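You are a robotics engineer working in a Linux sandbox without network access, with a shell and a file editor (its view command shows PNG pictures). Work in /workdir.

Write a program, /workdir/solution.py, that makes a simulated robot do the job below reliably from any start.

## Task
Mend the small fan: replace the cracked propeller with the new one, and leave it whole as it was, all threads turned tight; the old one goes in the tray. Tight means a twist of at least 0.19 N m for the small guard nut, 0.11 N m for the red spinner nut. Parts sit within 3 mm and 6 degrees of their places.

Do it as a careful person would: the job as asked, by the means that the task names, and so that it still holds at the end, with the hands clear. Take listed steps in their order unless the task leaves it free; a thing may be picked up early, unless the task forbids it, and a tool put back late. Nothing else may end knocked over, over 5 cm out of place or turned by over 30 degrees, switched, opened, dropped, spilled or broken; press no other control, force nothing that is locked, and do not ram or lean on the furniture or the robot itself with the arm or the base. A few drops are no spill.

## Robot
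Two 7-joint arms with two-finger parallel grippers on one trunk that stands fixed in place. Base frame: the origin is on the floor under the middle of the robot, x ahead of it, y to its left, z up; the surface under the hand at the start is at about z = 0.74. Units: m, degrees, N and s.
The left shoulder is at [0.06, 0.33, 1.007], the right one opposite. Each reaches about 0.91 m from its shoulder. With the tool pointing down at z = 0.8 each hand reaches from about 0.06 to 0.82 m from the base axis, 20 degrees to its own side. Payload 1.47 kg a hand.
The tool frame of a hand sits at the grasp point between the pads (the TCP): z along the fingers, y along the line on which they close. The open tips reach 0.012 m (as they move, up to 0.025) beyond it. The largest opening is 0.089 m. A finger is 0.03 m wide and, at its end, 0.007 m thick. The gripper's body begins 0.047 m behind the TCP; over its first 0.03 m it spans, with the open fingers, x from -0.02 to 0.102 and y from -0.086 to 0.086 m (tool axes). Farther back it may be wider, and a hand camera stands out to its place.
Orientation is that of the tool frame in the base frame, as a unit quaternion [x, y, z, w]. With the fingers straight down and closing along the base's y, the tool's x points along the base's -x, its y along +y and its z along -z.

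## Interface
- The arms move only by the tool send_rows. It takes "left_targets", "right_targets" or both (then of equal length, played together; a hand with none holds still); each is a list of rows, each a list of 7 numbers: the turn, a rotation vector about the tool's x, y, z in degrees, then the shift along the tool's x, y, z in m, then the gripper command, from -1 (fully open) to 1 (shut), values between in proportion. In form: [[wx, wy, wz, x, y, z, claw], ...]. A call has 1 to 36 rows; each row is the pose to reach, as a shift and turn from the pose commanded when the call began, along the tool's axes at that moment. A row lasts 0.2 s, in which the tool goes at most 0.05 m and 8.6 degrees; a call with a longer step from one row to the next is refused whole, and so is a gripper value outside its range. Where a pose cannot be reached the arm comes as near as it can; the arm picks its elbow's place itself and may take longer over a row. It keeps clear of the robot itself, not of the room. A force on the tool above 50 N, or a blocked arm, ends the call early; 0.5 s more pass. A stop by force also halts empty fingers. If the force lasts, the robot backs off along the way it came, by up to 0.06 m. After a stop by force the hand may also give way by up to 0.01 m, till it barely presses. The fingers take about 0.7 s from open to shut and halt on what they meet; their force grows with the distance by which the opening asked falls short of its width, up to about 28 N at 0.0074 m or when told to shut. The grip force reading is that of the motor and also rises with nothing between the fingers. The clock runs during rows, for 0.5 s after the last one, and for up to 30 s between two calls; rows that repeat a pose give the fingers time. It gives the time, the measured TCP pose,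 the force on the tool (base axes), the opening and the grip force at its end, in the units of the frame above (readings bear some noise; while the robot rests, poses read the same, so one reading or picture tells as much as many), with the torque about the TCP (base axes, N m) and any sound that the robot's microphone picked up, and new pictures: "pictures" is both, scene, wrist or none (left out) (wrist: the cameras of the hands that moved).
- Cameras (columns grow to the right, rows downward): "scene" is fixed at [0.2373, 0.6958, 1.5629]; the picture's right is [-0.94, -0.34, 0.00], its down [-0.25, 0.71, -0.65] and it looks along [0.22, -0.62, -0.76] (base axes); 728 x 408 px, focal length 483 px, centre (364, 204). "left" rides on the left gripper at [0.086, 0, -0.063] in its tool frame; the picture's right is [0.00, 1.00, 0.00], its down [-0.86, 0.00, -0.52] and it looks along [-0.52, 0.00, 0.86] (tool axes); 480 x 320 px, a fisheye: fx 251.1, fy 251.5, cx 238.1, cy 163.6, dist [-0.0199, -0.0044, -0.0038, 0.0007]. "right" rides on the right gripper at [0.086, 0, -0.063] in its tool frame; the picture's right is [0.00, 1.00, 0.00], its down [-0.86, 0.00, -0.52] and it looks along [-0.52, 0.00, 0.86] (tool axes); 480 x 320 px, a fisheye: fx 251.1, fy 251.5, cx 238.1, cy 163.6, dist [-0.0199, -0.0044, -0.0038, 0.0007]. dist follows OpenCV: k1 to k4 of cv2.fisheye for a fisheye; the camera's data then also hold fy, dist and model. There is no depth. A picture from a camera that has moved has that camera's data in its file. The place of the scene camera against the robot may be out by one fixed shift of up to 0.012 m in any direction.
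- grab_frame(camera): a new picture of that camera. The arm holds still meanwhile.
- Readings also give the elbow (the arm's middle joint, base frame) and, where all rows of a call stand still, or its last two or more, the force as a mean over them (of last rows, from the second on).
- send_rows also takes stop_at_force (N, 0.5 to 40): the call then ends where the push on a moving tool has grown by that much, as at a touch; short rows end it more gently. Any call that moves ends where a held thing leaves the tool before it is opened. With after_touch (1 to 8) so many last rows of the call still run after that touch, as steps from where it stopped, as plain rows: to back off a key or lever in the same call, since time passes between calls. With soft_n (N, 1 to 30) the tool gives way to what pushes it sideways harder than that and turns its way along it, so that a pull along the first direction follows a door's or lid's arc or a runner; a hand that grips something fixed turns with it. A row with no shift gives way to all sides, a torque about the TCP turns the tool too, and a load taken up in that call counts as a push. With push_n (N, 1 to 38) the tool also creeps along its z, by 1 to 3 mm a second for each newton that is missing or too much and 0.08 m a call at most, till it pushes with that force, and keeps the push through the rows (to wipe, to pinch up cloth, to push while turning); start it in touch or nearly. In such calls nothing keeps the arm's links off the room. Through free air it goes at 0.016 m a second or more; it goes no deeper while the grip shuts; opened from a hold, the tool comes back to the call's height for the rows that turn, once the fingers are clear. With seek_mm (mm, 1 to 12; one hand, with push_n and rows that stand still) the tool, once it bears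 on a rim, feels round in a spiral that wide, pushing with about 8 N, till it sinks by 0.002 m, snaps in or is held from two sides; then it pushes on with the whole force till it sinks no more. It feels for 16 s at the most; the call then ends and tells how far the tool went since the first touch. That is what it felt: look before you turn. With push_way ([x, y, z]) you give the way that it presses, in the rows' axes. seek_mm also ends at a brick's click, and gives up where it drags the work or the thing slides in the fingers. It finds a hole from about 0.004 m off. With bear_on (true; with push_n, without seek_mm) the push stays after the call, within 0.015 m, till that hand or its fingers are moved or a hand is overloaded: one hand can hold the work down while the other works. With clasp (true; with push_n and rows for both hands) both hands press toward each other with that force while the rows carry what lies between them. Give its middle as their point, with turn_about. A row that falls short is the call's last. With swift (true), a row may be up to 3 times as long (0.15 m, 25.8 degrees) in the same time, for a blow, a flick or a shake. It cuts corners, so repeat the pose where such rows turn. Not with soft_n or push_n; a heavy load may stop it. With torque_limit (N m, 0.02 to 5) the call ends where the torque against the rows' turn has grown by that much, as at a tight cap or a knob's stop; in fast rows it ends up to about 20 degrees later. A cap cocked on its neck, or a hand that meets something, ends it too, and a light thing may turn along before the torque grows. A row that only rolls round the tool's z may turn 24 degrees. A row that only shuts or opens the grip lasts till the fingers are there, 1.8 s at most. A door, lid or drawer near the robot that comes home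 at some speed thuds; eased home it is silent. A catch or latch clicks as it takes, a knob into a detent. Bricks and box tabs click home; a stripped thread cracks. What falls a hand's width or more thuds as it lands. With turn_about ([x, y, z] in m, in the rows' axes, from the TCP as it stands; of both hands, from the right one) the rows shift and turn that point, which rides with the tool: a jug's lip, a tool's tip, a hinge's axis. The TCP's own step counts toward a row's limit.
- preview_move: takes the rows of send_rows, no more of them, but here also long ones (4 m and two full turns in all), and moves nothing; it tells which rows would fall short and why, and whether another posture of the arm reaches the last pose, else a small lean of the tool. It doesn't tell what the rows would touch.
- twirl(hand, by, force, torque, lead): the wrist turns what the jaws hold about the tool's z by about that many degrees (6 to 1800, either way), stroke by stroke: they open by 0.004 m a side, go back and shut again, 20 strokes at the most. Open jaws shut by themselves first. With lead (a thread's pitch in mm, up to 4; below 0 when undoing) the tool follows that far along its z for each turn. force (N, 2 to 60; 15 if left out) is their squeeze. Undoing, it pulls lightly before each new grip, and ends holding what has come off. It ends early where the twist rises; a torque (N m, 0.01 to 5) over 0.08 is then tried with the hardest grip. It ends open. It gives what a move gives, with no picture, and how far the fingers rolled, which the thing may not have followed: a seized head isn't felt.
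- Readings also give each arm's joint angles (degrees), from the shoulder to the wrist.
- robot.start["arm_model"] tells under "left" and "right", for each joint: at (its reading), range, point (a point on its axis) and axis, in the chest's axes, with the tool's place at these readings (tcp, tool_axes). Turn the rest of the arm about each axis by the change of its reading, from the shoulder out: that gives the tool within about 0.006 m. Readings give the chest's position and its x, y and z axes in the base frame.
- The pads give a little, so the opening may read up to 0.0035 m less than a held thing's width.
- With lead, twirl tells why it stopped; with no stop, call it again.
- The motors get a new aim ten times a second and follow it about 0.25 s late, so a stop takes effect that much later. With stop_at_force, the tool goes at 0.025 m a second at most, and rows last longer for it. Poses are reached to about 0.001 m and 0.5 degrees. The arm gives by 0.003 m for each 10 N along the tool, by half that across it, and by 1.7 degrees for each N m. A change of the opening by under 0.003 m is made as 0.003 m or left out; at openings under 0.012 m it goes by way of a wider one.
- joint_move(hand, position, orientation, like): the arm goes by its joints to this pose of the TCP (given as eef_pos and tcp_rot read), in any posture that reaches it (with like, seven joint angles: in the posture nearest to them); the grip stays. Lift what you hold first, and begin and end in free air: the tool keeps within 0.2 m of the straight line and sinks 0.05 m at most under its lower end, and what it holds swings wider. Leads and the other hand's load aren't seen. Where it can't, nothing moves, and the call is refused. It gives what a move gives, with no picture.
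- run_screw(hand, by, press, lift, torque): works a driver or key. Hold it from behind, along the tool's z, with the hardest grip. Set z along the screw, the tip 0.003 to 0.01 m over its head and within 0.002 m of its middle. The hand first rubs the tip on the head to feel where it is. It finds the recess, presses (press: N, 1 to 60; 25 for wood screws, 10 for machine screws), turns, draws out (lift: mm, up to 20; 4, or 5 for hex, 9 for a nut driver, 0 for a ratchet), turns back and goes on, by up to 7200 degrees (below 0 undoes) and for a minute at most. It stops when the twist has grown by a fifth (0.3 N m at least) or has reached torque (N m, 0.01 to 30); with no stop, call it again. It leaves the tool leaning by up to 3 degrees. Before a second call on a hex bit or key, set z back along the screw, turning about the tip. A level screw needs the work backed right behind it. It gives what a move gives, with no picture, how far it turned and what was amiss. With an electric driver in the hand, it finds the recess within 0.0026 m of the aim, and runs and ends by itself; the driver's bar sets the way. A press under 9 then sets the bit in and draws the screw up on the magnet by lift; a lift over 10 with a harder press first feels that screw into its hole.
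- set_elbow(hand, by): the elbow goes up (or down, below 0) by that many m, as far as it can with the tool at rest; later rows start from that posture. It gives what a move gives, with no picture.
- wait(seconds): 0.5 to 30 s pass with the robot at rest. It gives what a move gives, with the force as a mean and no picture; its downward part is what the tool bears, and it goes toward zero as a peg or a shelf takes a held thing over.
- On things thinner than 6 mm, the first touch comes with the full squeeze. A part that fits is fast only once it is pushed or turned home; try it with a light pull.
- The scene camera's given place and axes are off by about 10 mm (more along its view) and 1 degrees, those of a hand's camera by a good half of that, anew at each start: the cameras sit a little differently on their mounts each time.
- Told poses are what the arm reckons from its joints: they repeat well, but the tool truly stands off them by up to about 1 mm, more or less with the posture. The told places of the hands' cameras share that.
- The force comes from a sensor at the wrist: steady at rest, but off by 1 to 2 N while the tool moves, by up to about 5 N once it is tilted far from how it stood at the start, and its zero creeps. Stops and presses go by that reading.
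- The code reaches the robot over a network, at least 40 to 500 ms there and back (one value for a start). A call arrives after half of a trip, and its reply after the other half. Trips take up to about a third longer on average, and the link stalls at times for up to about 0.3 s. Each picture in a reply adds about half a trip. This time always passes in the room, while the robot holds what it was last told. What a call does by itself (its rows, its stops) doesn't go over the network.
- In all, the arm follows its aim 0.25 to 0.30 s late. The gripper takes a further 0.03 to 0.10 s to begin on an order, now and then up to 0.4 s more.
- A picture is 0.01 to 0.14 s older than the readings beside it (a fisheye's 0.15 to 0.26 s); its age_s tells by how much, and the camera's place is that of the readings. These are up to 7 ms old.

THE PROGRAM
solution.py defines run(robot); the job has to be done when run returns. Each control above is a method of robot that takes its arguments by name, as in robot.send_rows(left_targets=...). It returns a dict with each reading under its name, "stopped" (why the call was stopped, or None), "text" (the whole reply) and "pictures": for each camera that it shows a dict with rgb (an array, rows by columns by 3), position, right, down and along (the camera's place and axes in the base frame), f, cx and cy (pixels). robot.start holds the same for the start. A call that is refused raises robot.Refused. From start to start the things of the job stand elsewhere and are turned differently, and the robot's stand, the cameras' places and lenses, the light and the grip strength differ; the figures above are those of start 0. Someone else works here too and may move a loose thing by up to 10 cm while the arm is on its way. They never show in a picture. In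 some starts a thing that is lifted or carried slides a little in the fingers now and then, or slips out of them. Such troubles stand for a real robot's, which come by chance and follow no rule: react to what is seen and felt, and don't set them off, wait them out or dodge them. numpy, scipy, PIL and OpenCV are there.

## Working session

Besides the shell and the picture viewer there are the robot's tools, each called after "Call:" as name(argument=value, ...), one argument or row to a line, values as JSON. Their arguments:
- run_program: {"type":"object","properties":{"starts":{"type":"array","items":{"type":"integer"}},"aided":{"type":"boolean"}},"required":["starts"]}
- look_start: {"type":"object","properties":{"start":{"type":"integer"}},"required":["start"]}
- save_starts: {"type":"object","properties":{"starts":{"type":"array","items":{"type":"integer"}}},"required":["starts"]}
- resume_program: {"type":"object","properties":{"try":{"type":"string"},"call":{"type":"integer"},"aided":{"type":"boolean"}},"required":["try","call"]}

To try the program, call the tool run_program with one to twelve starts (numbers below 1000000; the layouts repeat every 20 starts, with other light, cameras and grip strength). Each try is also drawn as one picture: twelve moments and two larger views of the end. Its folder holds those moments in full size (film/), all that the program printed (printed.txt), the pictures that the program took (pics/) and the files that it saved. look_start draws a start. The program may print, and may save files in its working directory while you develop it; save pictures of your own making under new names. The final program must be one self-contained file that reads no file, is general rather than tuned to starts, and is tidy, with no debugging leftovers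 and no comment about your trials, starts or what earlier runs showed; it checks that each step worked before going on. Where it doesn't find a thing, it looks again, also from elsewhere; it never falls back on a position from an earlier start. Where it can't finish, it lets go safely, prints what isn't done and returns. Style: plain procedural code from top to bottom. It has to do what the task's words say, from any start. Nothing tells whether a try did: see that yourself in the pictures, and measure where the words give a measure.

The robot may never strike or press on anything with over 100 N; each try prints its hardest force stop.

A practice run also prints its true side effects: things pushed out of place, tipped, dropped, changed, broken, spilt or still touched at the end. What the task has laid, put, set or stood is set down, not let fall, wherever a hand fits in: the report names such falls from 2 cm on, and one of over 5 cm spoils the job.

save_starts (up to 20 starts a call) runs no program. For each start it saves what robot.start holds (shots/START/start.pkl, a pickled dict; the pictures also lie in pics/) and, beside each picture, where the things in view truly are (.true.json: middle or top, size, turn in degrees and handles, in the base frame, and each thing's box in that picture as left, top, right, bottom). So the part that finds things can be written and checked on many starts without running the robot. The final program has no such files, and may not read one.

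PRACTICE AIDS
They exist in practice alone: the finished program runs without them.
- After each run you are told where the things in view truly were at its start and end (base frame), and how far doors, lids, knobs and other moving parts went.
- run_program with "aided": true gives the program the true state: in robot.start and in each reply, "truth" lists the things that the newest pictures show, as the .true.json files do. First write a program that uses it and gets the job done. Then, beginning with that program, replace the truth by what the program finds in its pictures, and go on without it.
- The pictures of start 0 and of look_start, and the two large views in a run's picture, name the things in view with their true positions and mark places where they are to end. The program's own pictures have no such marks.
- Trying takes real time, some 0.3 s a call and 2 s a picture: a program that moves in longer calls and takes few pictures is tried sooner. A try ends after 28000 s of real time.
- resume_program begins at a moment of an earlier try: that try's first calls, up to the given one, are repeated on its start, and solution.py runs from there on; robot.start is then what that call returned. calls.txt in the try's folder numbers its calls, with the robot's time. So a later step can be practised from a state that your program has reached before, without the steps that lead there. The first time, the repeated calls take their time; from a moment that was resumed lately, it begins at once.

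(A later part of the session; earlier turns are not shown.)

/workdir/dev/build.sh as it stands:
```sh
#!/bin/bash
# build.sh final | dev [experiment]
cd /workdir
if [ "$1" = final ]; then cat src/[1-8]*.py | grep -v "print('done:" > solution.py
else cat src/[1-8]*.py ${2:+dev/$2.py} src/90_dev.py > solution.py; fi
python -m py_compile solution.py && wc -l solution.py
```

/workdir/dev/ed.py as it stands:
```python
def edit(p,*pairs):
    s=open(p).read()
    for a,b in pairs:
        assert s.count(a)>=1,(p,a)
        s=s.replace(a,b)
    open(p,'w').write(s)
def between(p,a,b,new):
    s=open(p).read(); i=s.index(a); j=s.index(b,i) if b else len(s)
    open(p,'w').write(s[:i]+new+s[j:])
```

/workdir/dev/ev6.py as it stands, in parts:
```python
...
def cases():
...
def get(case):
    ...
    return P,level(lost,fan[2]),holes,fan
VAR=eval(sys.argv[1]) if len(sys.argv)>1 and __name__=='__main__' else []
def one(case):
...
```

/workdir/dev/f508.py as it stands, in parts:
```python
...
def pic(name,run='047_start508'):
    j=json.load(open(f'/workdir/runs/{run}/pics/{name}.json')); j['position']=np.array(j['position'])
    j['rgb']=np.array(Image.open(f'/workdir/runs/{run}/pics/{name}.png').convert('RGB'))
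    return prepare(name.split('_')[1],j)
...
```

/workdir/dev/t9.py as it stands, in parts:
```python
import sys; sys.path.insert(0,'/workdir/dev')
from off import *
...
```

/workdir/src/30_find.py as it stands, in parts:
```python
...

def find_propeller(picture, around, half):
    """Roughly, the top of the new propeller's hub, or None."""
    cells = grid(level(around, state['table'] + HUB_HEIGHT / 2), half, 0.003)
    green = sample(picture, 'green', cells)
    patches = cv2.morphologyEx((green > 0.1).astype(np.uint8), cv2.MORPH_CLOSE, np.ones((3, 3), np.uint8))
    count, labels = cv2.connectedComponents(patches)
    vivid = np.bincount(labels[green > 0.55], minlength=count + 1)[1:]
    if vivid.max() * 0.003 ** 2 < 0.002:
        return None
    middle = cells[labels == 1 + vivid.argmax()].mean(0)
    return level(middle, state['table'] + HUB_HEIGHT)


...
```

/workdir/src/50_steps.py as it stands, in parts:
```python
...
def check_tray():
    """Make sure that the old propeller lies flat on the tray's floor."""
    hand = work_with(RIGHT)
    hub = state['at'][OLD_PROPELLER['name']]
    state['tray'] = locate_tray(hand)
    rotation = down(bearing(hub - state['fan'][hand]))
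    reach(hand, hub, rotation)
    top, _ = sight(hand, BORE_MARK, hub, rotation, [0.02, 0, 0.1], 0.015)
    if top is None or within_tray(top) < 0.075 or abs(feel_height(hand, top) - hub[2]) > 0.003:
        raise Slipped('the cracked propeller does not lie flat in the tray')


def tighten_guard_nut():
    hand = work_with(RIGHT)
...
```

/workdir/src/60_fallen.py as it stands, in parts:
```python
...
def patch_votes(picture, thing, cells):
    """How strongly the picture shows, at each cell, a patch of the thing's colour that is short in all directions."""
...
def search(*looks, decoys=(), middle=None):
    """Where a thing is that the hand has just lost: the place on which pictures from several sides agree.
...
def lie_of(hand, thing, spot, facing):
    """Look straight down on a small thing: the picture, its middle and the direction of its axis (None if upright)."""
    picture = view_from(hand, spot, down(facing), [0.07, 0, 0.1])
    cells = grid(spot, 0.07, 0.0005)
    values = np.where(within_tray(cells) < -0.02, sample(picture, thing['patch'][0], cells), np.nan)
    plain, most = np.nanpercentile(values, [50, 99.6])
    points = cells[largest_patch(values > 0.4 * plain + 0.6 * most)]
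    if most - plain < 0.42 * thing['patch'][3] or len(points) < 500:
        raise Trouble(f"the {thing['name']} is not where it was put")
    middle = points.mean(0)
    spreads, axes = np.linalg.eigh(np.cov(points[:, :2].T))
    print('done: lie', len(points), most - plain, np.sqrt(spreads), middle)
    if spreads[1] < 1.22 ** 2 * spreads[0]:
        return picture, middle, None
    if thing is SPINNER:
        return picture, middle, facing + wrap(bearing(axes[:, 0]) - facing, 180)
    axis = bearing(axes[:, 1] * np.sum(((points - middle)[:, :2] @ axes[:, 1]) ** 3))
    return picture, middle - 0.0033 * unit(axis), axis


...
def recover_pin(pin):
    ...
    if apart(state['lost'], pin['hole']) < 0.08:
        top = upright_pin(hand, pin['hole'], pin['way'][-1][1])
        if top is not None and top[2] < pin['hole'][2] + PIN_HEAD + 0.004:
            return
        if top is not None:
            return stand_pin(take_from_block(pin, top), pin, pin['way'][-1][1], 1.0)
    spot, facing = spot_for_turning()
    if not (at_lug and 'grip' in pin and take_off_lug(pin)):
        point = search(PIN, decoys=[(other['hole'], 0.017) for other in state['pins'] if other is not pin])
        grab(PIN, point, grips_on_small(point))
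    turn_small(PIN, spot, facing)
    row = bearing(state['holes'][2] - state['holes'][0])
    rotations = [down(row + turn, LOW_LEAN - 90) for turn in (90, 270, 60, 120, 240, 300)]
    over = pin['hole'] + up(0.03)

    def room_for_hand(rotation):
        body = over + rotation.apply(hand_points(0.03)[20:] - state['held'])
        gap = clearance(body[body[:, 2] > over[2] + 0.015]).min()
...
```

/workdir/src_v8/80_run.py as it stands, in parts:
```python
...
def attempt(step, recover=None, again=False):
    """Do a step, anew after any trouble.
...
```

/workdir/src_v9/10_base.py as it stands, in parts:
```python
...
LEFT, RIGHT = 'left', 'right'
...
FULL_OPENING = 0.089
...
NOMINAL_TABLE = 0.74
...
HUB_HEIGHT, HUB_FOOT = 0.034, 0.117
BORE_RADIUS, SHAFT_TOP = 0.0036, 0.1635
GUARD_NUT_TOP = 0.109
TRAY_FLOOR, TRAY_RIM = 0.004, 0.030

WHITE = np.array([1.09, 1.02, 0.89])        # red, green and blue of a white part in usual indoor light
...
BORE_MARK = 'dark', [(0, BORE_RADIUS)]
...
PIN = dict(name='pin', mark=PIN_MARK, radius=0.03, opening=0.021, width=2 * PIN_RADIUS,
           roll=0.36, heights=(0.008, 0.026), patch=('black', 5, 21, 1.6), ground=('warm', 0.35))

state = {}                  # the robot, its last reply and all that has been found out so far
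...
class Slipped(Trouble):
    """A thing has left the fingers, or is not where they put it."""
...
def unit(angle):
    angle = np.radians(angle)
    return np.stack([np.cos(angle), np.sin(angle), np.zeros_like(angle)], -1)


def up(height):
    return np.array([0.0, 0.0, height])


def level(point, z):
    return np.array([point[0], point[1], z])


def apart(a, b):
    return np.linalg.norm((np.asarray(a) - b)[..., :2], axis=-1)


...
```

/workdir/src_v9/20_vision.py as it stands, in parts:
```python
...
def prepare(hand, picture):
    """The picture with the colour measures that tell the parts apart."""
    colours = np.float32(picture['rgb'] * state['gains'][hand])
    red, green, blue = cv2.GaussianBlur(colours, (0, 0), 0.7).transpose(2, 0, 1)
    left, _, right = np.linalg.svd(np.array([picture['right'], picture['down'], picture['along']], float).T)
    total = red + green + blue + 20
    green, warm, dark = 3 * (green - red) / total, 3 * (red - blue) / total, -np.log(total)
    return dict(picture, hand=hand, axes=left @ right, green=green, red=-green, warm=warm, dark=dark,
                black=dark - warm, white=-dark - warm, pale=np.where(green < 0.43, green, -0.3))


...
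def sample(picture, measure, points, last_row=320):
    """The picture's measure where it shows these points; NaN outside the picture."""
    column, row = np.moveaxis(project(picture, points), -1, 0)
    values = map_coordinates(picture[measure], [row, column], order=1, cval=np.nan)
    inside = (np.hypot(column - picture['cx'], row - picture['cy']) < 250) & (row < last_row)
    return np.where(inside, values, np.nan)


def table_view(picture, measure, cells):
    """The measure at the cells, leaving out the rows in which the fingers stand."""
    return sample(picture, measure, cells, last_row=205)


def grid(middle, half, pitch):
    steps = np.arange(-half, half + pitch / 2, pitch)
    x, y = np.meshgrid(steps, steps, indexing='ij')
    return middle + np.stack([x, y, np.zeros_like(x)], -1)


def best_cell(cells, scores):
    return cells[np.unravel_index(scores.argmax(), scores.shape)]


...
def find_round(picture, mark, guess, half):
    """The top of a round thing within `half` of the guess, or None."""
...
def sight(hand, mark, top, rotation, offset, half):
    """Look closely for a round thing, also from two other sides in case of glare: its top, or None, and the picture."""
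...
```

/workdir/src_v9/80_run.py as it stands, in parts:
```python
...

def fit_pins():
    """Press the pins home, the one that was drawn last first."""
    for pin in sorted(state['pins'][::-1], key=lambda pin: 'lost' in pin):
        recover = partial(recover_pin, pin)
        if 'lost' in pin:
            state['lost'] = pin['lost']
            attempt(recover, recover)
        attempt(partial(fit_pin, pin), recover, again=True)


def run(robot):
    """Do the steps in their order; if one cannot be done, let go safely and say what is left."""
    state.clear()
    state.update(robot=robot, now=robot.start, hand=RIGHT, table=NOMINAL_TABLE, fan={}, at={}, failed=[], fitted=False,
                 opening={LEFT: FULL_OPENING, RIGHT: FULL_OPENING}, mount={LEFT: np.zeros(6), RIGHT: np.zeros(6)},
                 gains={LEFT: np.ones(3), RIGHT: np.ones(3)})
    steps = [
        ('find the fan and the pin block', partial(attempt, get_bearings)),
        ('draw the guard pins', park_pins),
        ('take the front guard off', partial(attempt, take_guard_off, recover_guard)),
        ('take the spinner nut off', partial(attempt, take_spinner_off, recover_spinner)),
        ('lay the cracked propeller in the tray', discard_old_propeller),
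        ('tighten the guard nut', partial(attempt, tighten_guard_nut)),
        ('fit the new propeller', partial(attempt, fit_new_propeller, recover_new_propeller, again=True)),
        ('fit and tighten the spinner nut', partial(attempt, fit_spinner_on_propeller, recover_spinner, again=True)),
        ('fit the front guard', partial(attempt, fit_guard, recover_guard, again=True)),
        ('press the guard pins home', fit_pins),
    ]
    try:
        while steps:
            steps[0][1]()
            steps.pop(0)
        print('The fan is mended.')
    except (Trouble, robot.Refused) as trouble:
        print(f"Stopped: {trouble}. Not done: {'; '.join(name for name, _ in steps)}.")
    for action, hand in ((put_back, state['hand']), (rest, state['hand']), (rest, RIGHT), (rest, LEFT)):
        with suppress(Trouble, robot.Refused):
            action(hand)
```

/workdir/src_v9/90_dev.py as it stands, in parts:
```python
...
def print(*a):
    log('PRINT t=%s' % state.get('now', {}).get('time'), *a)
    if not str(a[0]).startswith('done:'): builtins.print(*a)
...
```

View /workdir/v.png

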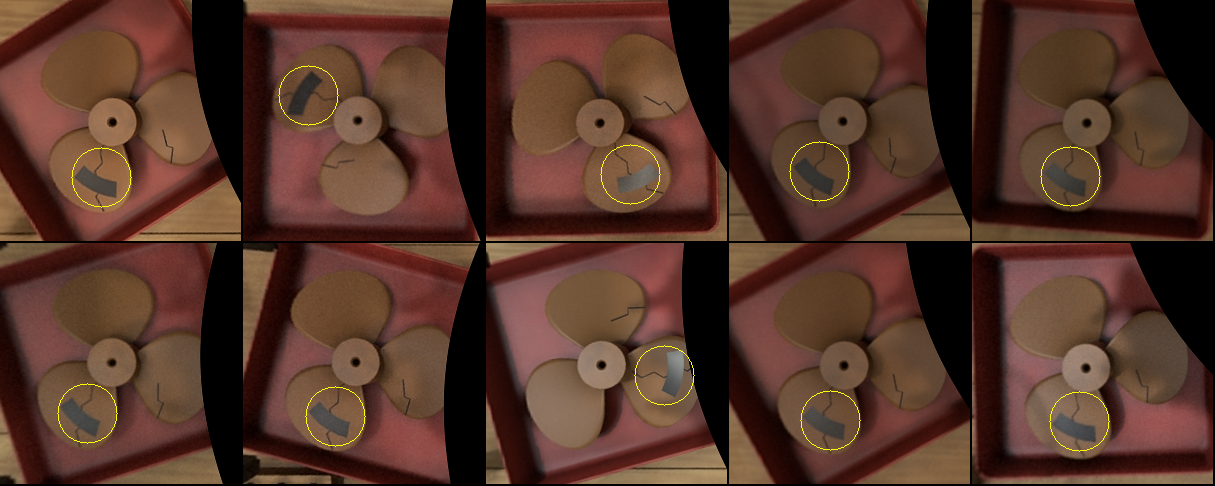

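```bash
cd /workdir && grep -B1 -A1 -E "done: lie (7473|840|2939|2894) " runs/0[34]*/log.txt | cut -c1-150; cp -r src src_v10; cat > /tmp/e3.py <<'EOF'
import sys; sys.path.insert(0,'/workdir/dev')
from ed import *
edit('/workdir/src/10_base.py',
("patch=('black', 5, 21, 1.6)","patch=('sooty', 3, 21, 2.3)"),
('''GUARD_NUT_TOP = 0.109
''','''GUARD_NUT_TOP = 0.109
TAPE_CIRCLE = 0.064         # a strip of black tape sticks on one blade of the cracked propeller
'''))
edit('/workdir/src/20_vision.py',
('''                black=dark - warm, white=-dark - warm, pale=np.where(green < 0.43, green, -0.3))''',
'''                black=dark - warm, sooty=dark - 2 * warm, white=-dark - warm, pale=np.where(green < 0.43, green, -0.3))'''))
edit('/workdir/src/30_find.py',
('''def find_propeller(picture, around, half):''','''def find_tape(picture, hub):
    """The middle of the tape on the cracked propeller."""
    ways = unit(np.arange(0, 360, 3))
    rings = hub + (TAPE_CIRCLE + np.arange(-0.01, 0.011, 0.005))[:, None, None] * ways - up(HUB_HEIGHT / 2)
    black = np.nan_to_num(table_view(picture, 'sooty', rings), nan=-9).max(0)
    return rings[2, sum(np.roll(black, by) for by in range(-4, 5)).argmax()]


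def find_propeller(picture, around, half):'''))
edit('/workdir/src/50_steps.py',
('''    """Make sure that the old propeller lies flat on the tray's floor."""''',
'''    """Make sure that the old propeller lies flat on the tray's floor, and note its tape, which looks like a pin."""'''),
('''    top, _ = sight(hand, BORE_MARK, hub, rotation, [0.02, 0, 0.1], 0.015)''',
'''    top, picture = sight(hand, BORE_MARK, hub, rotation, [0.02, 0, 0.1], 0.015)'''),
('''        raise Slipped('the cracked propeller does not lie flat in the tray')
''','''        raise Slipped('the cracked propeller does not lie flat in the tray')
    state['decoys'] = [(find_tape(picture, top), 0.033)]
    print('done: tape', state['decoys'][0][0])
'''))
edit('/workdir/src/60_fallen.py',
('''        point = search(PIN, decoys=[(other['hole'], 0.017) for other in state['pins'] if other is not pin])
''','''        others = [(other['hole'], 0.017) for other in state['pins'] if other is not pin]
        point = search(PIN, decoys=others + state['decoys'])
'''),
("sample(picture, thing['patch'][0], cells), np.nan)","sample(picture, thing['mark'][0], cells), np.nan)"),
("most - plain < 0.42 * thing['patch'][3] or","most - plain < 0.55 or"))
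between('/workdir/src/80_run.py','def fit_pins():','def run(robot):','''def fit_pins():
    """Press the pins home, the one that was drawn last first. One that gets lost is looked for after the others."""
    waiting = sorted(state['pins'][::-1], key=lambda pin: 'lost' in pin)
    while waiting:
        pin = waiting.pop(0)
        recover = partial(recover_pin, pin)
        try:
            if 'lost' in pin:
                state['lost'] = pin['lost']
                attempt(recover, recover)
            attempt(partial(fit_pin, pin), recover, again=True)
        except Missing:
            if 'lost' in pin:
                raise
            pin['lost'] = state['lost']
            waiting.append(pin)


''')
edit('/workdir/src/80_run.py',
('''    state.update(robot=robot, now=robot.start, hand=RIGHT, table=NOMINAL_TABLE, fan={}, at={}, failed=[], fitted=False,
                 opening={LEFT: FULL_OPENING, RIGHT: FULL_OPENING}, mount={LEFT: np.zeros(6), RIGHT: np.zeros(6)},
                 gains={LEFT: np.ones(3), RIGHT: np.ones(3)})''',
'''    state.update(robot=robot, now=robot.start, hand=RIGHT, table=NOMINAL_TABLE, fan={}, at={}, failed=[], decoys=[],
                 fitted=False, opening={LEFT: FULL_OPENING, RIGHT: FULL_OPENING},
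                 mount={LEFT: np.zeros(6), RIGHT: np.zeros(6)}, gains={LEFT: np.ones(3), RIGHT: np.ones(3)})'''))
EOF
python /tmp/e3.py && dev/build.sh final && python dev/lint.py; cat dev/x11.py; cat dev/x10.py | head -60
```

```text
runs/036_start200/log.txt-#188 pic p061 right park_pins/recover_pin/turn_small/lie_of/view_from/look
runs/036_start200/log.txt:PRINT t=390.3 done: lie 840 0.5286 [0.0022, 0.012] [0.6488, -0.5202, 0.7467]
runs/036_start200/log.txt-#189 t392.5 R park_pins/recover_pin/turn_small/grip_small/set_fingers  p [0.6733, -0.4417, 0.8468] fac -106.8 tilt 0.1 F [-0
--
runs/036_start204/log.txt-#580 pic p123 right recover_spinner/turn_small/lie_of/view_from/look
runs/036_start204/log.txt:PRINT t=1273.2 done: lie 2894 0.801 [0.0077, 0.0078] [0.4194, -0.5394, 0.747]
runs/036_start204/log.txt-#581 t1274.5 R recover_spinner/turn_small/grip_small/set_fingers  p [0.4536, -0.48, 0.8472] fac -120.6 tilt 0.0 F [0.5, -0.3
--
runs/036_start205/log.txt-#330 pic p074 right recover_spinner/turn_small/lie_of/view_from/look
runs/036_start205/log.txt:PRINT t=780.3 done: lie 2939 0.6438 [0.0076, 0.008] [0.3982, -0.4405, 0.7464]
runs/036_start205/log.txt-#331 t781.2 R recover_spinner/turn_small/grip_small/set_fingers  p [0.3583, -0.385, 0.8469] fac -53.0 tilt 0.6 F [0.5, -0.4,
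--
runs/038_start200/log.txt-#44 pic p010 right recover_pin/turn_small/lie_of/view_from/look
runs/038_start200/log.txt:PRINT t=209.3 done: lie 7473 0.317 [0.0116, 0.0155] [0.6727, -0.522, 0.7467]
runs/038_start200/log.txt-#45 t211.3 R recover_pin/turn_small/grip_small/set_fingers  p [0.6726, -0.4419, 0.8472] fac -106.9 tilt 0.1 F [-0.2, 0.4, 0.
1869 solution.py
unused ['run']
long []
no doc []


# ---- practice harness: drops things at chosen places
_inj = dict(rng=None, cond=None, done=set())
def draw(step, here):
    rng = _inj['rng']; fan = state['fan'][RIGHT]; lo, hi = DROPS[step]; d = rng.uniform(lo, hi)
    if step == 'park_pin': return lambda p: (p[2] - here[2] > .036 + d if d < 0 else apart(p, here) > d)
    if step == 'fit_pin':
        pin = min(state['pins'], key=lambda pin: apart(pin['hole'], here))
        return lambda p: apart(p, pin['home']) < max(d, 0) + .014 and p[2] - fan[2] < .2015 + min(d, 0)
    if step.startswith('take'): return lambda p: (p[2] - here[2] > .045 + d if d < 0 else apart(p, fan) > d)
    return lambda p: apart(p, fan) < max(d, .002)
def inject(k, where):
    parts = [p for p in where.split('/') if p not in ('park_pins', 'fit_pins', 'discard_old_propeller')]
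    if parts[0] not in DROPS: return False
    key = [a for a in k if a.endswith('_targets')][0]; hand = key[:-8]; rows = k[key]
    if _inj['rng'] is None: _inj['rng'] = np.random.default_rng(int(state['fan'][RIGHT][0] * 1e8))
    if 'set_fingers' in parts: _inj['cond'] = None; return False
    if not (rows[0][6] > .99 and 0.005 < reading(hand, 'opening')) or 'stop_at_force' in k or 'withstands' in parts: return False
    if _inj['cond'] is None:
        tag = parts[0], (int(np.argmin([min(apart(pin['hole'], place(hand)), apart(pin['home'], place(hand))) for pin in state['pins']])) if 'pin' in parts[0].split('_') else 0)
        _inj['tag'] = tag; _inj['cond'] = draw(parts[0], place(hand))
    if _inj['tag'] in _inj['done']: return False
    fine = [(i, f) for i in range(len(rows)) for f in (.25, .5, .75, 1)]
    for i, f in fine:
        a = np.array(rows[i - 1]) if i else np.r_[np.zeros(6), rows[0][6]]; row = a + (np.array(rows[i]) - a) * f
        if _inj['cond'](place(hand) + attitude(hand).apply(row[3:6])): break
    else: return False
    _inj['done'].add(_inj['tag'])
    row[6] = 1 - 2 * (float(reading(hand, 'opening')) + 0.012) / FULL_OPENING
    k[key] = ([list(r) for r in rows[:i]] + [row.tolist()])[:36]
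    return True
_search = search
def search(thing, *a, **k):
    log('LOST', thing['name'], state['lost'] - state['fan'][RIGHT])
    seen = []
    def look_(hand, _look=look):
        p = _look(hand); seen.extend(state['truth'] or []); return p
    old = look; globals()['look'] = look_
    try: p = _search(thing, *a, **k)
    except Missing as e: p = None
    finally: globals()['look'] = old
    name = {'pin': 'guard pin'}.get(thing['name'], thing['name'])
    T = [t for t in seen if name in t['name'] and (thing is not PIN or t['tilt'] > 20 or (abs(t['centre'][2] - .757) > .002 and abs(t['centre'][2] - .876) > .002))]
    if not T and p is not None: log('SEARCH no truth', p); return p
    if not T: raise Missing('not in view')
    t = T[-1]; c = np.array(t['centre']); top = c + up({'front guard': .03, 'pin': 0, 'spinner nut': 0}.get(thing['name'], .017))
    log('SEARCH', thing['name'], 'true', c - level(state['fan'][RIGHT], .74), 'tilt', t['tilt'], 'err', None if p is None else p - top)
    if p is None: raise Missing('not found')
    return p

def begin(robot):
    state.clear()
    state.update(robot=robot, now=robot.start, hand=RIGHT, table=NOMINAL_TABLE, fan={}, at={}, failed=[], fitted=False,
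                 opening={LEFT: FULL_OPENING, RIGHT: FULL_OPENING}, mount={LEFT: np.zeros(6), RIGHT: np.zeros(6)}, gains={LEFT: np.ones(3), RIGHT: np.ones(3)})
    get_bearings()

DROPS = dict(take_spinner_off=(-.01, .125), take_old_propeller_off=(-.02, .17), fit_new_propeller=(-.02, .19), fit_spinner=(-.02, .125))


# ---- practice harness: drops things at chosen places
_inj = dict(rng=None, cond=None, done=set())
def draw(step, here):
    rng = _inj['rng']; fan = state['fan'][RIGHT]; lo, hi = DROPS[step]; d = rng.uniform(lo, hi)
    if step == 'park_pin': return lambda p: (p[2] - here[2] > .036 + d if d < 0 else apart(p, here) > d)
    if step == 'fit_pin':
        pin = min(state['pins'], key=lambda pin: apart(pin['hole'], here))
        return lambda p: apart(p, pin['home']) < max(d, 0) + .014 and p[2] - fan[2] < .2015 + min(d, 0)
    if step.startswith('take'): return lambda p: (p[2] - here[2] > .045 + d if d < 0 else apart(p, fan) > d)
    return lambda p: apart(p, fan) < max(d, .002)
def inject(k, where):
    parts = [p for p in where.split('/') if p not in ('park_pins', 'fit_pins', 'discard_old_propeller')]
    if parts[0] not in DROPS: return False
    key = [a for a in k if a.endswith('_targets')][0]; hand = key[:-8]; rows = k[key]
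    if _inj['rng'] is None: _inj['rng'] = np.random.default_rng(int(state['fan'][RIGHT][0] * 1e8))
    if 'set_fingers' in parts: _inj['cond'] = None; return False
    if not (rows[0][6] > .99 and 0.005 < reading(hand, 'opening')) or 'stop_at_force' in k or 'withstands' in parts: return False
    if _inj['cond'] is None:
        tag = parts[0], (int(np.argmin([min(apart(pin['hole'], place(hand)), apart(pin['home'], place(hand))) for pin in state['pins']])) if 'pin' in parts[0].split('_') else 0)
        _inj['tag'] = tag; _inj['cond'] = draw(parts[0], place(hand))
    if _inj['tag'] in _inj['done']: return False
    fine = [(i, f) for i in range(len(rows)) for f in (.25, .5, .75, 1)]
    for i, f in fine:
        a = np.array(rows[i - 1]) if i else np.r_[np.zeros(6), rows[0][6]]; row = a + (np.array(rows[i]) - a) * f
        if _inj['cond'](place(hand) + attitude(hand).apply(row[3:6])): break
    else: return False
    _inj['done'].add(_inj['tag'])
    row[6] = 1 - 2 * (float(reading(hand, 'opening')) + 0.012) / FULL_OPENING
    k[key] = ([list(r) for r in rows[:i]] + [row.tolist()])[:36]
    return True
_search = search
def search(thing, *a, **k):
    log('LOST', thing['name'], state['lost'] - state['fan'][RIGHT])
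    seen = []
    def look_(hand, _look=look):
        p = _look(hand); seen.extend(state['truth'] or []); return p
    old = look; globals()['look'] = look_
    try: p = _search(thing, *a, **k)
    except Missing as e: p = None
    finally: globals()['look'] = old
    name = {'pin': 'guard pin'}.get(thing['name'], thing['name'])
    T = [t for t in seen if name in t['name'] and (thing is not PIN or t['tilt'] > 20 or (abs(t['centre'][2] - .757) > .002 and abs(t['centre'][2] - .876) > .002))]
    if not T and p is not None: log('SEARCH no truth', p); return p
    if not T: raise Missing('not in view')
    t = T[-1]; c = np.array(t['centre']); top = c + up({'front guard': .03, 'pin': 0, 'spinner nut': 0}.get(thing['name'], .017))
    log('SEARCH', thing['name'], 'true', c - level(state['fan'][RIGHT], .74), 'tilt', t['tilt'], 'err', None if p is None else p - top)
    if p is None: raise Missing('not found')
    return p

def begin(robot):
    state.clear()
    state.update(robot=robot, now=robot.start, hand=RIGHT, table=NOMINAL_TABLE, fan={}, at={}, failed=[], fitted=False,
                 opening={LEFT: FULL_OPENING, RIGHT: FULL_OPENING}, mount={LEFT: np.zeros(6), RIGHT: np.zeros(6)}, gains={LEFT: np.ones(3), RIGHT: np.ones(3)})
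    get_bearings()

DROPS = dict(park_pin=(-.02, .012), fit_pin=(-.02, .012))
def experiment(robot):
    begin(robot); park_pins(); fit_pins(); rest(state['hand'])
```

```bash
cd /workdir/dev && sed -i 's/most - plain < 0.55 or/most - plain < 0.58 or/' ../src/60_fallen.py && cat > ev8.py <<'EOF'
from ev6 import *
def one(case):
    if not case[2]: return
    P,lost,holes,fan=get(case); T=np.array(case[2])
    cells=np.stack([grid(level(T[0].round(2),fan[2]+h),.05,.003) for h in np.arange(.008,.026,.005)])
    res=[]
    for patch in (('black',5,21,1.6),PIN['patch']):
        V=[patch_votes(p,dict(PIN,patch=patch),cells) for p in P[:6]]
        r=np.sort(V,0); a=(r[-3]+.2*r[-5:].sum(0))*(apart(cells,T[0])<.02); res.append([a.max(),*((best_cell(cells,a)-T[0])*1e3)])
    return case[0],np.array(res)
if __name__=='__main__':
    with Pool(2) as p: R=[r for r in p.map(one,cases()) if r and r[1][1,0]>.3]
    E=np.array([r[1] for r in R])
    for k in (0,1): print('horiz mean/max',np.hypot(E[:,k,1],E[:,k,2]).mean().round(1),np.hypot(E[:,k,1],E[:,k,2]).max().round(1),'z',E[:,k,3].mean().round(1),E[:,k,3].min().round(1),E[:,k,3].max().round(1))
    print('shift between',np.round(np.sort(np.linalg.norm(E[:,0,1:]-E[:,1,1:],axis=1)),0))
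    # the failed start, whole area, with the tape ruled out
    state.update(mount={'left':np.zeros(6),'right':np.zeros(6)},gains={'left':np.ones(3),'right':np.ones(3)})
    p=f508.pic('352_right'); hub=find_round(p,BORE_MARK,np.array([.68,-.243,.778]),.025); tape=find_tape(p,hub); print('hub',hub,'tape',tape)
    cells=np.stack([grid(np.array([.49,-.08,.74+h]),.36,.003) for h in np.arange(.008,.026,.005)])
    poss=(apart(cells,[.395,-.152,0])>.017)&(apart(cells,[.395,-.185,0])>.017)&(apart(cells,tape)>.033)
    V=[]
    for n in f508.A:
        V.append(patch_votes(f508.pic(n),PIN,cells))
        if len(V) in (6,10):
            r=np.sort(V,0); a=poss*(r[-3]+.2*r[-5:].sum(0)); c=best_cell(cells,a); print(len(V),a.max(),c,'next',(a*(apart(cells,c)>.025)).max())
EOF
timeout 570 python ev8.py
```

```text
horiz mean/max 4.0 7.3 z -2.4 -7.1 4.1
horiz mean/max 3.9 7.1 z -1.7 -7.1 4.1
shift between [0. 0. 0. 0. 0. 0. 0. 0. 0. 0. 0. 0. 0. 0. 0. 0. 0. 0. 0. 0. 0. 0. 0. 0.
 0. 0. 3. 3. 3. 3. 3. 3. 4. 4. 5. 5. 5. 5. 6.]
hub [ 0.67175278 -0.24250301  0.778     ] tape [ 0.61997569 -0.20488475  0.761     ]
6 0.61440253 [ 0.499 -0.089  0.748] next 0.189876
10 0.84563184 [ 0.502 -0.092  0.748] next 0.23133375
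```

```bash
cd /workdir && dev/build.sh dev
```

```text
1927 solution.py
```

Call:
run_program(
  starts=[508,308,412,512],
  aided=true,
)

```text
start 508: the program ran to its end; ended at 3025 s after 1277 calls; force stops 0; side effects: none; picture: runs/048_start508/film.png
truly, at the start (base frame, m): new propeller middle [0.499, 0.287, 0.757], turned 6.0 degrees; small front guard middle [0.565, 0.03, 0.9], turned -90.0 degrees; small rear guard middle [0.565, 0.03, 0.855], turned -90.0 degrees; small guard nut middle [0.555, 0.03, 0.842], turned -90.0 degrees; red spinner nut middle [0.555, 0.03, 0.9], turned -90.0 degrees; black guard pin middle [0.682, 0.03, 0.876], turned -90.0 degrees; black guard pin middle [0.491, 0.14, 0.876], turned -90.0 degrees; black guard pin middle [0.492, -0.08, 0.876], turned -90.0 degrees; cracked propeller middle [0.555, 0.02, 0.874], turned -90.0 degrees; guard scrap top [0.689, -0.236, 0.744], turned -85.0 degrees
truly, at the end (base frame, m): new propeller middle [0.564, 0.035, 0.874], turned 28.0 degrees; small front guard middle [0.564, 0.03, 0.9], turned -90.0 degrees; small rear guard middle [0.565, 0.03, 0.855], turned -90.0 degrees; small guard nut middle [0.555, 0.03, 0.842], turned -89.0 degrees; red spinner nut middle [0.555, 0.03, 0.9], turned -24.0 degrees; black guard pin middle [0.654, -0.004, 0.748], turned -33.0 degrees; black guard pin middle [0.491, 0.14, 0.875], turned -91.0 degrees; black guard pin middle [0.492, -0.08, 0.875], turned 116.0 degrees; cracked propeller middle [0.664, -0.22, 0.761], turned 131.0 degrees; guard scrap top [0.689, -0.221, 0.744], turned -84.0 degrees; rubber cord bush middle [0.485, 0.72, 0.755], turned -90.0 degrees; red fibre washer middle [0.41, 0.78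, 0.751], turned -90.0 degrees; yellow cross screwdriver middle [0.619, 0.725, 0.848], turned 83.0 degrees
the held thing slipped out; trying again
the held thing slipped out; trying again
a pin is not where it should be; trying again
the fingers did not get the fallen pin; trying again
the fingers cannot get at the fallen pin; trying again
the fingers cannot get at the fallen pin; trying again
the fingers cannot get at the fallen pin; trying again
the fingers cannot get at the fallen pin; trying again
the fingers cannot get at the fallen pin; trying again
the fingers cannot get at the fallen pin; trying again
the fingers cannot get at the fallen pin; trying again
the fingers cannot get at the fallen pin; trying again
Stopped: too many tries have failed. Not done: press the guard pins home.

start 308: the program ran to its end; ended at 1194 s after 467 calls; force stops 0; side effects: none; picture: runs/048_start308/film.png
truly, at the start (base frame, m): new propeller middle [0.499, 0.287, 0.757], turned 6.0 degrees; small front guard middle [0.565, 0.03, 0.9], turned -90.0 degrees; small rear guard middle [0.565, 0.03, 0.855], turned -90.0 degrees; red spinner nut middle [0.555, 0.03, 0.9], turned -90.0 degrees; black guard pin middle [0.682, 0.03, 0.876], turned -90.0 degrees; black guard pin middle [0.491, 0.14, 0.876], turned -90.0 degrees; black guard pin middle [0.492, -0.08, 0.876], turned -90.0 degrees; cracked propeller middle [0.555, 0.02, 0.874], turned -90.0 degrees; guard scrap top [0.689, -0.236, 0.744], turned -85.0 degrees
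truly, at the end (base frame, m): new propeller middle [0.563, 0.035, 0.874], turned 30.0 degrees; small front guard middle [0.565, 0.03, 0.9], turned -90.0 degrees; small rear guard middle [0.565, 0.03, 0.855], turned -90.0 degrees; red spinner nut middle [0.555, 0.03, 0.9], turned -59.0 degrees; black guard pin middle [0.682, 0.03, 0.875], turned -89.0 degrees; black guard pin middle [0.491, 0.14, 0.875], turned -91.0 degrees; black guard pin middle [0.492, -0.08, 0.875], turned -90.0 degrees; cracked propeller middle [0.671, -0.224, 0.761], turned 144.0 degrees; guard scrap top [0.689, -0.236, 0.744], turned -85.0 degrees; rubber cord bush middle [0.485, 0.72, 0.755], turned -90.0 degrees; red fibre washer middle [0.41, 0.78, 0.751], turned -90.0 degrees; yellow cross screwdriver middle [0.619, 0.725, 0.848], turned 83.0 degrees
The fan is mended.

start 412: the program ran to its end; ended at 1258 s after 516 calls; force stops 0; side effects: none; picture: runs/048_start412/film.png
truly, at the start (base frame, m): new propeller middle [0.543, 0.301, 0.757], turned -147.0 degrees; small front guard middle [0.565, -0.02, 0.9], turned -90.0 degrees; small rear guard middle [0.565, -0.02, 0.855], turned -90.0 degrees; small guard nut middle [0.555, -0.02, 0.842], turned -90.0 degrees; red spinner nut middle [0.555, -0.02, 0.9], turned -90.0 degrees; black guard pin middle [0.682, -0.02, 0.876], turned -90.0 degrees; black guard pin middle [0.491, 0.09, 0.876], turned -90.0 degrees; black guard pin middle [0.491, -0.13, 0.876], turned -90.0 degrees; cracked propeller middle [0.555, -0.03, 0.874], turned -90.0 degrees; guard scrap top [0.601, -0.266, 0.744], turned -62.0 degrees
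truly, at the end (base frame, m): new propeller middle [0.546, -0.016, 0.874], turned 152.0 degrees; small front guard middle [0.565, -0.02, 0.9], turned -90.0 degrees; small rear guard middle [0.565, -0.02, 0.855], turned -90.0 degrees; red spinner nut middle [0.555, -0.02, 0.9], turned -72.0 degrees; black guard pin middle [0.682, -0.02, 0.875], turned -90.0 degrees; black guard pin middle [0.492, 0.09, 0.876], turned -91.0 degrees; black guard pin middle [0.492, -0.13, 0.876], turned -90.0 degrees; cracked propeller middle [0.586, -0.265, 0.761], turned 144.0 degrees; guard scrap top [0.601, -0.266, 0.744], turned -62.0 degrees; rubber cord bush middle [0.485, 0.67, 0.755], turned -90.0 degrees; red fibre washer middle [0.41, 0.73, 0.751], turned -90.0 degrees; yellow cross screwdriver middle [0.619, 0.675, 0.848], turned 83.0 degrees; grey pivot cap middle [0.485, 0.74, 0.747], turned -90.0 degrees
the held thing slipped out; trying again
The fan is mended.

start 512: the program ran to its end; ended at 1362 s after 548 calls; force stops 0; side effects: none; picture: runs/048_start512/film.png
truly, at the start (base frame, m): new propeller middle [0.543, 0.301, 0.757], turned -147.0 degrees; small front guard middle [0.565, -0.02, 0.9], turned -90.0 degrees; small rear guard middle [0.565, -0.02, 0.855], turned -90.0 degrees; small guard nut middle [0.555, -0.02, 0.842], turned -90.0 degrees; red spinner nut middle [0.555, -0.02, 0.9], turned -90.0 degrees; black guard pin middle [0.682, -0.02, 0.876], turned -90.0 degrees; black guard pin middle [0.491, 0.09, 0.876], turned -90.0 degrees; black guard pin middle [0.492, -0.13, 0.876], turned -90.0 degrees; cracked propeller middle [0.555, -0.03, 0.874], turned -90.0 degrees; guard scrap top [0.601, -0.266,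 0.744], turned -62.0 degrees
truly, at the end (base frame, m): new propeller middle [0.546, -0.015, 0.874], turned 152.0 degrees; small front guard middle [0.565, -0.02, 0.9], turned -90.0 degrees; small rear guard middle [0.565, -0.02, 0.855], turned -90.0 degrees; small guard nut middle [0.555, -0.02, 0.842], turned -88.0 degrees; red spinner nut middle [0.555, -0.02, 0.9], turned 91.0 degrees; black guard pin middle [0.682, -0.02, 0.876], turned -88.0 degrees; black guard pin middle [0.491, 0.09, 0.875], turned -91.0 degrees; black guard pin middle [0.492, -0.13, 0.875], turned -90.0 degrees; cracked propeller middle [0.595, -0.279, 0.761], turned -90.0 degrees; guard scrap top [0.601, -0.266, 0.744], turned -62.0 degrees; rubber cord bush middle [0.485, 0.67, 0.755], turned -90.0 degrees; red fibre washer middle [0.41, 0.73, 0.751], turned -90.0 degrees; yellow cross screwdriver middle [0.619, 0.675, 0.848], turned 83.0 degrees; grey pivot cap middle [0.485, 0.74, 0.747], turned -90.0 degrees
the held thing slipped out; trying again
the fingers did not get the fallen cracked propeller; trying again
the held thing slipped out; trying again
The fan is mended.
```

```bash
cd /workdir && grep PRINT runs/048_start508/log.txt | cut -c1-170 | head -60; echo; grep PRINT runs/048_start512/log.txt | cut -c1-170 | head -20; cat dev/lg.sh
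```

```text
PRINT t=659.4 done: tape [0.6193, -0.2026, 0.7601]
PRINT t=741.9 the held thing slipped out; trying again
PRINT t=791.2 done: search new propeller 1.4729000329971313 [0.5002, 0.3082, 0.7741]
PRINT t=1073.0 done: spinner proud by 0.0004
PRINT t=1105.6 done: guard lies at [0.0509, 0.4859, 0.0599]
PRINT t=1158.0 done: guard proud by -0.0
PRINT t=1191.0 the held thing slipped out; trying again
PRINT t=1246.3 done: turning spot 0.13 [-0.138, -0.472, 0.008] 42.8
PRINT t=1307.2 done: search pin 1.0880000591278076 [0.4677, -0.1381, 0.7471]
PRINT t=1307.2 done: grab 0.0104 right 15.0 [0.4082, 0.1094, -0.9063]
PRINT t=1364.0 done: lie 1062 1.4962 [0.0037, 0.0064] [0.4184, -0.4443, 0.7457]
PRINT t=1409.3 done: lie 1052 1.5561 [0.0036, 0.0063] [0.4183, -0.4405, 0.7457]
PRINT t=1537.0 done: pin stands False 0.0034
PRINT t=1550.0 done: pin pressed True 0.0002
PRINT t=1623.2 done: pin stands False 0.0022
PRINT t=1638.0 done: pin pressed True -0.0002
PRINT t=1715.8 done: pin stands False 0.0076
PRINT t=1730.1 done: pin pressed False -0.0044
PRINT t=1744.7 a pin is not where it should be; trying again
PRINT t=1805.6 done: turning spot 0.13 [-0.138, -0.472, 0.008] 42.8
PRINT t=1873.9 done: search pin 0.6679999828338623 [0.6549, -0.002, 0.7521]
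PRINT t=1892.7 done: search pin 0.8245000243186951 [0.6549, 0.001, 0.7471]
PRINT t=1892.7 done: grab -0.0131 right 105.0 [-0.2346, 0.8754, -0.4226]
PRINT t=1922.0 the fingers did not get the fallen pin; trying again
PRINT t=1984.9 done: turning spot 0.13 [-0.138, -0.472, 0.008] 17.8
PRINT t=2052.8 done: search pin 0.6625999808311462 [0.6549, -0.002, 0.7471]
PRINT t=2071.3 done: search pin 0.8508999943733215 [0.6549, 0.001, 0.7471]
PRINT t=2071.3 the fingers cannot get at the fallen pin; trying again
PRINT t=2130.1 done: turning spot 0.13 [-0.138, -0.472, 0.008] 17.8
PRINT t=2197.8 done: search pin 0.6891000270843506 [0.6549, -0.002, 0.7471]
PRINT t=2216.6 done: search pin 0.849399983882904 [0.6549, 0.001, 0.7521]
PRINT t=2216.6 the fingers cannot get at the fallen pin; trying again
PRINT t=2272.3 done: turning spot 0.13 [-0.138, -0.472, 0.008] 17.8
PRINT t=2337.8 done: search pin 0.758400022983551 [0.6549, -0.002, 0.7521]
PRINT t=2337.8 the fingers cannot get at the fallen pin; trying again
PRINT t=2398.3 done: turning spot 0.13 [-0.138, -0.472, 0.008] 17.8
PRINT t=2464.4 done: search pin 0.7031999826431274 [0.6549, -0.002, 0.7471]
PRINT t=2483.1 done: search pin 0.8715000152587891 [0.6549, 0.001, 0.7521]
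PRINT t=2483.1 the fingers cannot get at the fallen pin; trying again
PRINT t=2540.7 done: turning spot 0.13 [-0.138, -0.472, 0.008] 17.8
PRINT t=2608.5 done: search pin 0.7777000069618225 [0.6549, -0.002, 0.7471]
PRINT t=2608.5 the fingers cannot get at the fallen pin; trying again
PRINT t=2668.8 done: turning spot 0.13 [-0.138, -0.472, 0.008] 17.8
PRINT t=2736.1 done: search pin 0.6740999817848206 [0.6549, -0.002, 0.7521]
PRINT t=2754.8 done: search pin 0.8500999808311462 [0.6549, 0.001, 0.7521]
PRINT t=2754.8 the fingers cannot get at the fallen pin; trying again
PRINT t=2814.3 done: turning spot 0.13 [-0.138, -0.472, 0.008] 17.8
PRINT t=2880.2 done: search pin 0.7494999766349792 [0.6549, -0.002, 0.7471]
PRINT t=2899.0 done: search pin 0.8781999945640564 [0.6549, 0.001, 0.7521]
PRINT t=2899.0 the fingers cannot get at the fallen pin; trying again
PRINT t=2957.8 done: turning spot 0.13 [-0.138, -0.472, 0.008] 17.8
PRINT t=3021.7 done: search pin 0.7620999813079834 [0.6549, -0.002, 0.7471]
PRINT t=3021.7 the fingers cannot get at the fallen pin; trying again
PRINT t=3021.7 Stopped: too many tries have failed. Not done: press the guard pins home.

PRINT t=520.9 the held thing slipped out; trying again
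PRINT t=552.3 done: search cracked propeller 1.3049999475479126 [0.5832, -0.0463, 0.9039]
PRINT t=558.9 done: grab -0.0001 right 34.9975 [0.0, 0.0, -1.0]
PRINT t=577.9 the fingers did not get the fallen cracked propeller; trying again
PRINT t=603.8 done: search cracked propeller 1.260200023651123 [0.5832, -0.0433, 0.9039]
PRINT t=610.4 done: grab -0.0006 right -26.7196 [0.0, 0.0, -1.0]
PRINT t=643.7 the held thing slipped out; trying again
PRINT t=691.1 done: search cracked propeller 0.9804999828338623 [0.5979, -0.2844, 0.7739]
PRINT t=700.0 done: grab 0.0119 right 11.0495 [0.0, 0.0, -1.0]
PRINT t=763.1 done: tape [0.6013, -0.3334, 0.7599]
PRINT t=1079.3 done: spinner proud by 0.0
PRINT t=1105.7 done: guard lies at [-0.1047, 0.5338, 0.0597]
PRINT t=1147.0 done: guard proud by 0.0001
PRINT t=1202.7 done: pin stands False 0.0018
PRINT t=1212.1 done: pin pressed True -0.0006
PRINT t=1272.9 done: pin stands False 0.0012
PRINT t=1283.6 done: pin pressed True -0.0007
PRINT t=1342.4 done: pin stands False 0.0011
PRINT t=1353.9 done: pin pressed True -0.0005
PRINT t=1355.2 The fan is mended.
#!/bin/bash
# lg.sh RUN from to [width]: compact log
awk -v a=$2 -v b=$3 '/^#/{n=substr($1,2)+0} n>=a&&n<=b' /workdir/runs/$1/log.txt | sed -e 's/travel\/move/tm/; s/\/shift//; s/\/<genexpr>//; s/stopped in row \([0-9]*\) ([a-z]* hand): /r\1 /; s/, / /g; s/0\.\([0-9][0-9][0-9]\)/.\1/g; s/  / /g; s/ J [-0-9]* [-0-9]* [-0-9]* [-0-9]*//; s/ t[0-9.]* / /; s/set_fingers/sf/' | cut -c1-${4:-200}
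```

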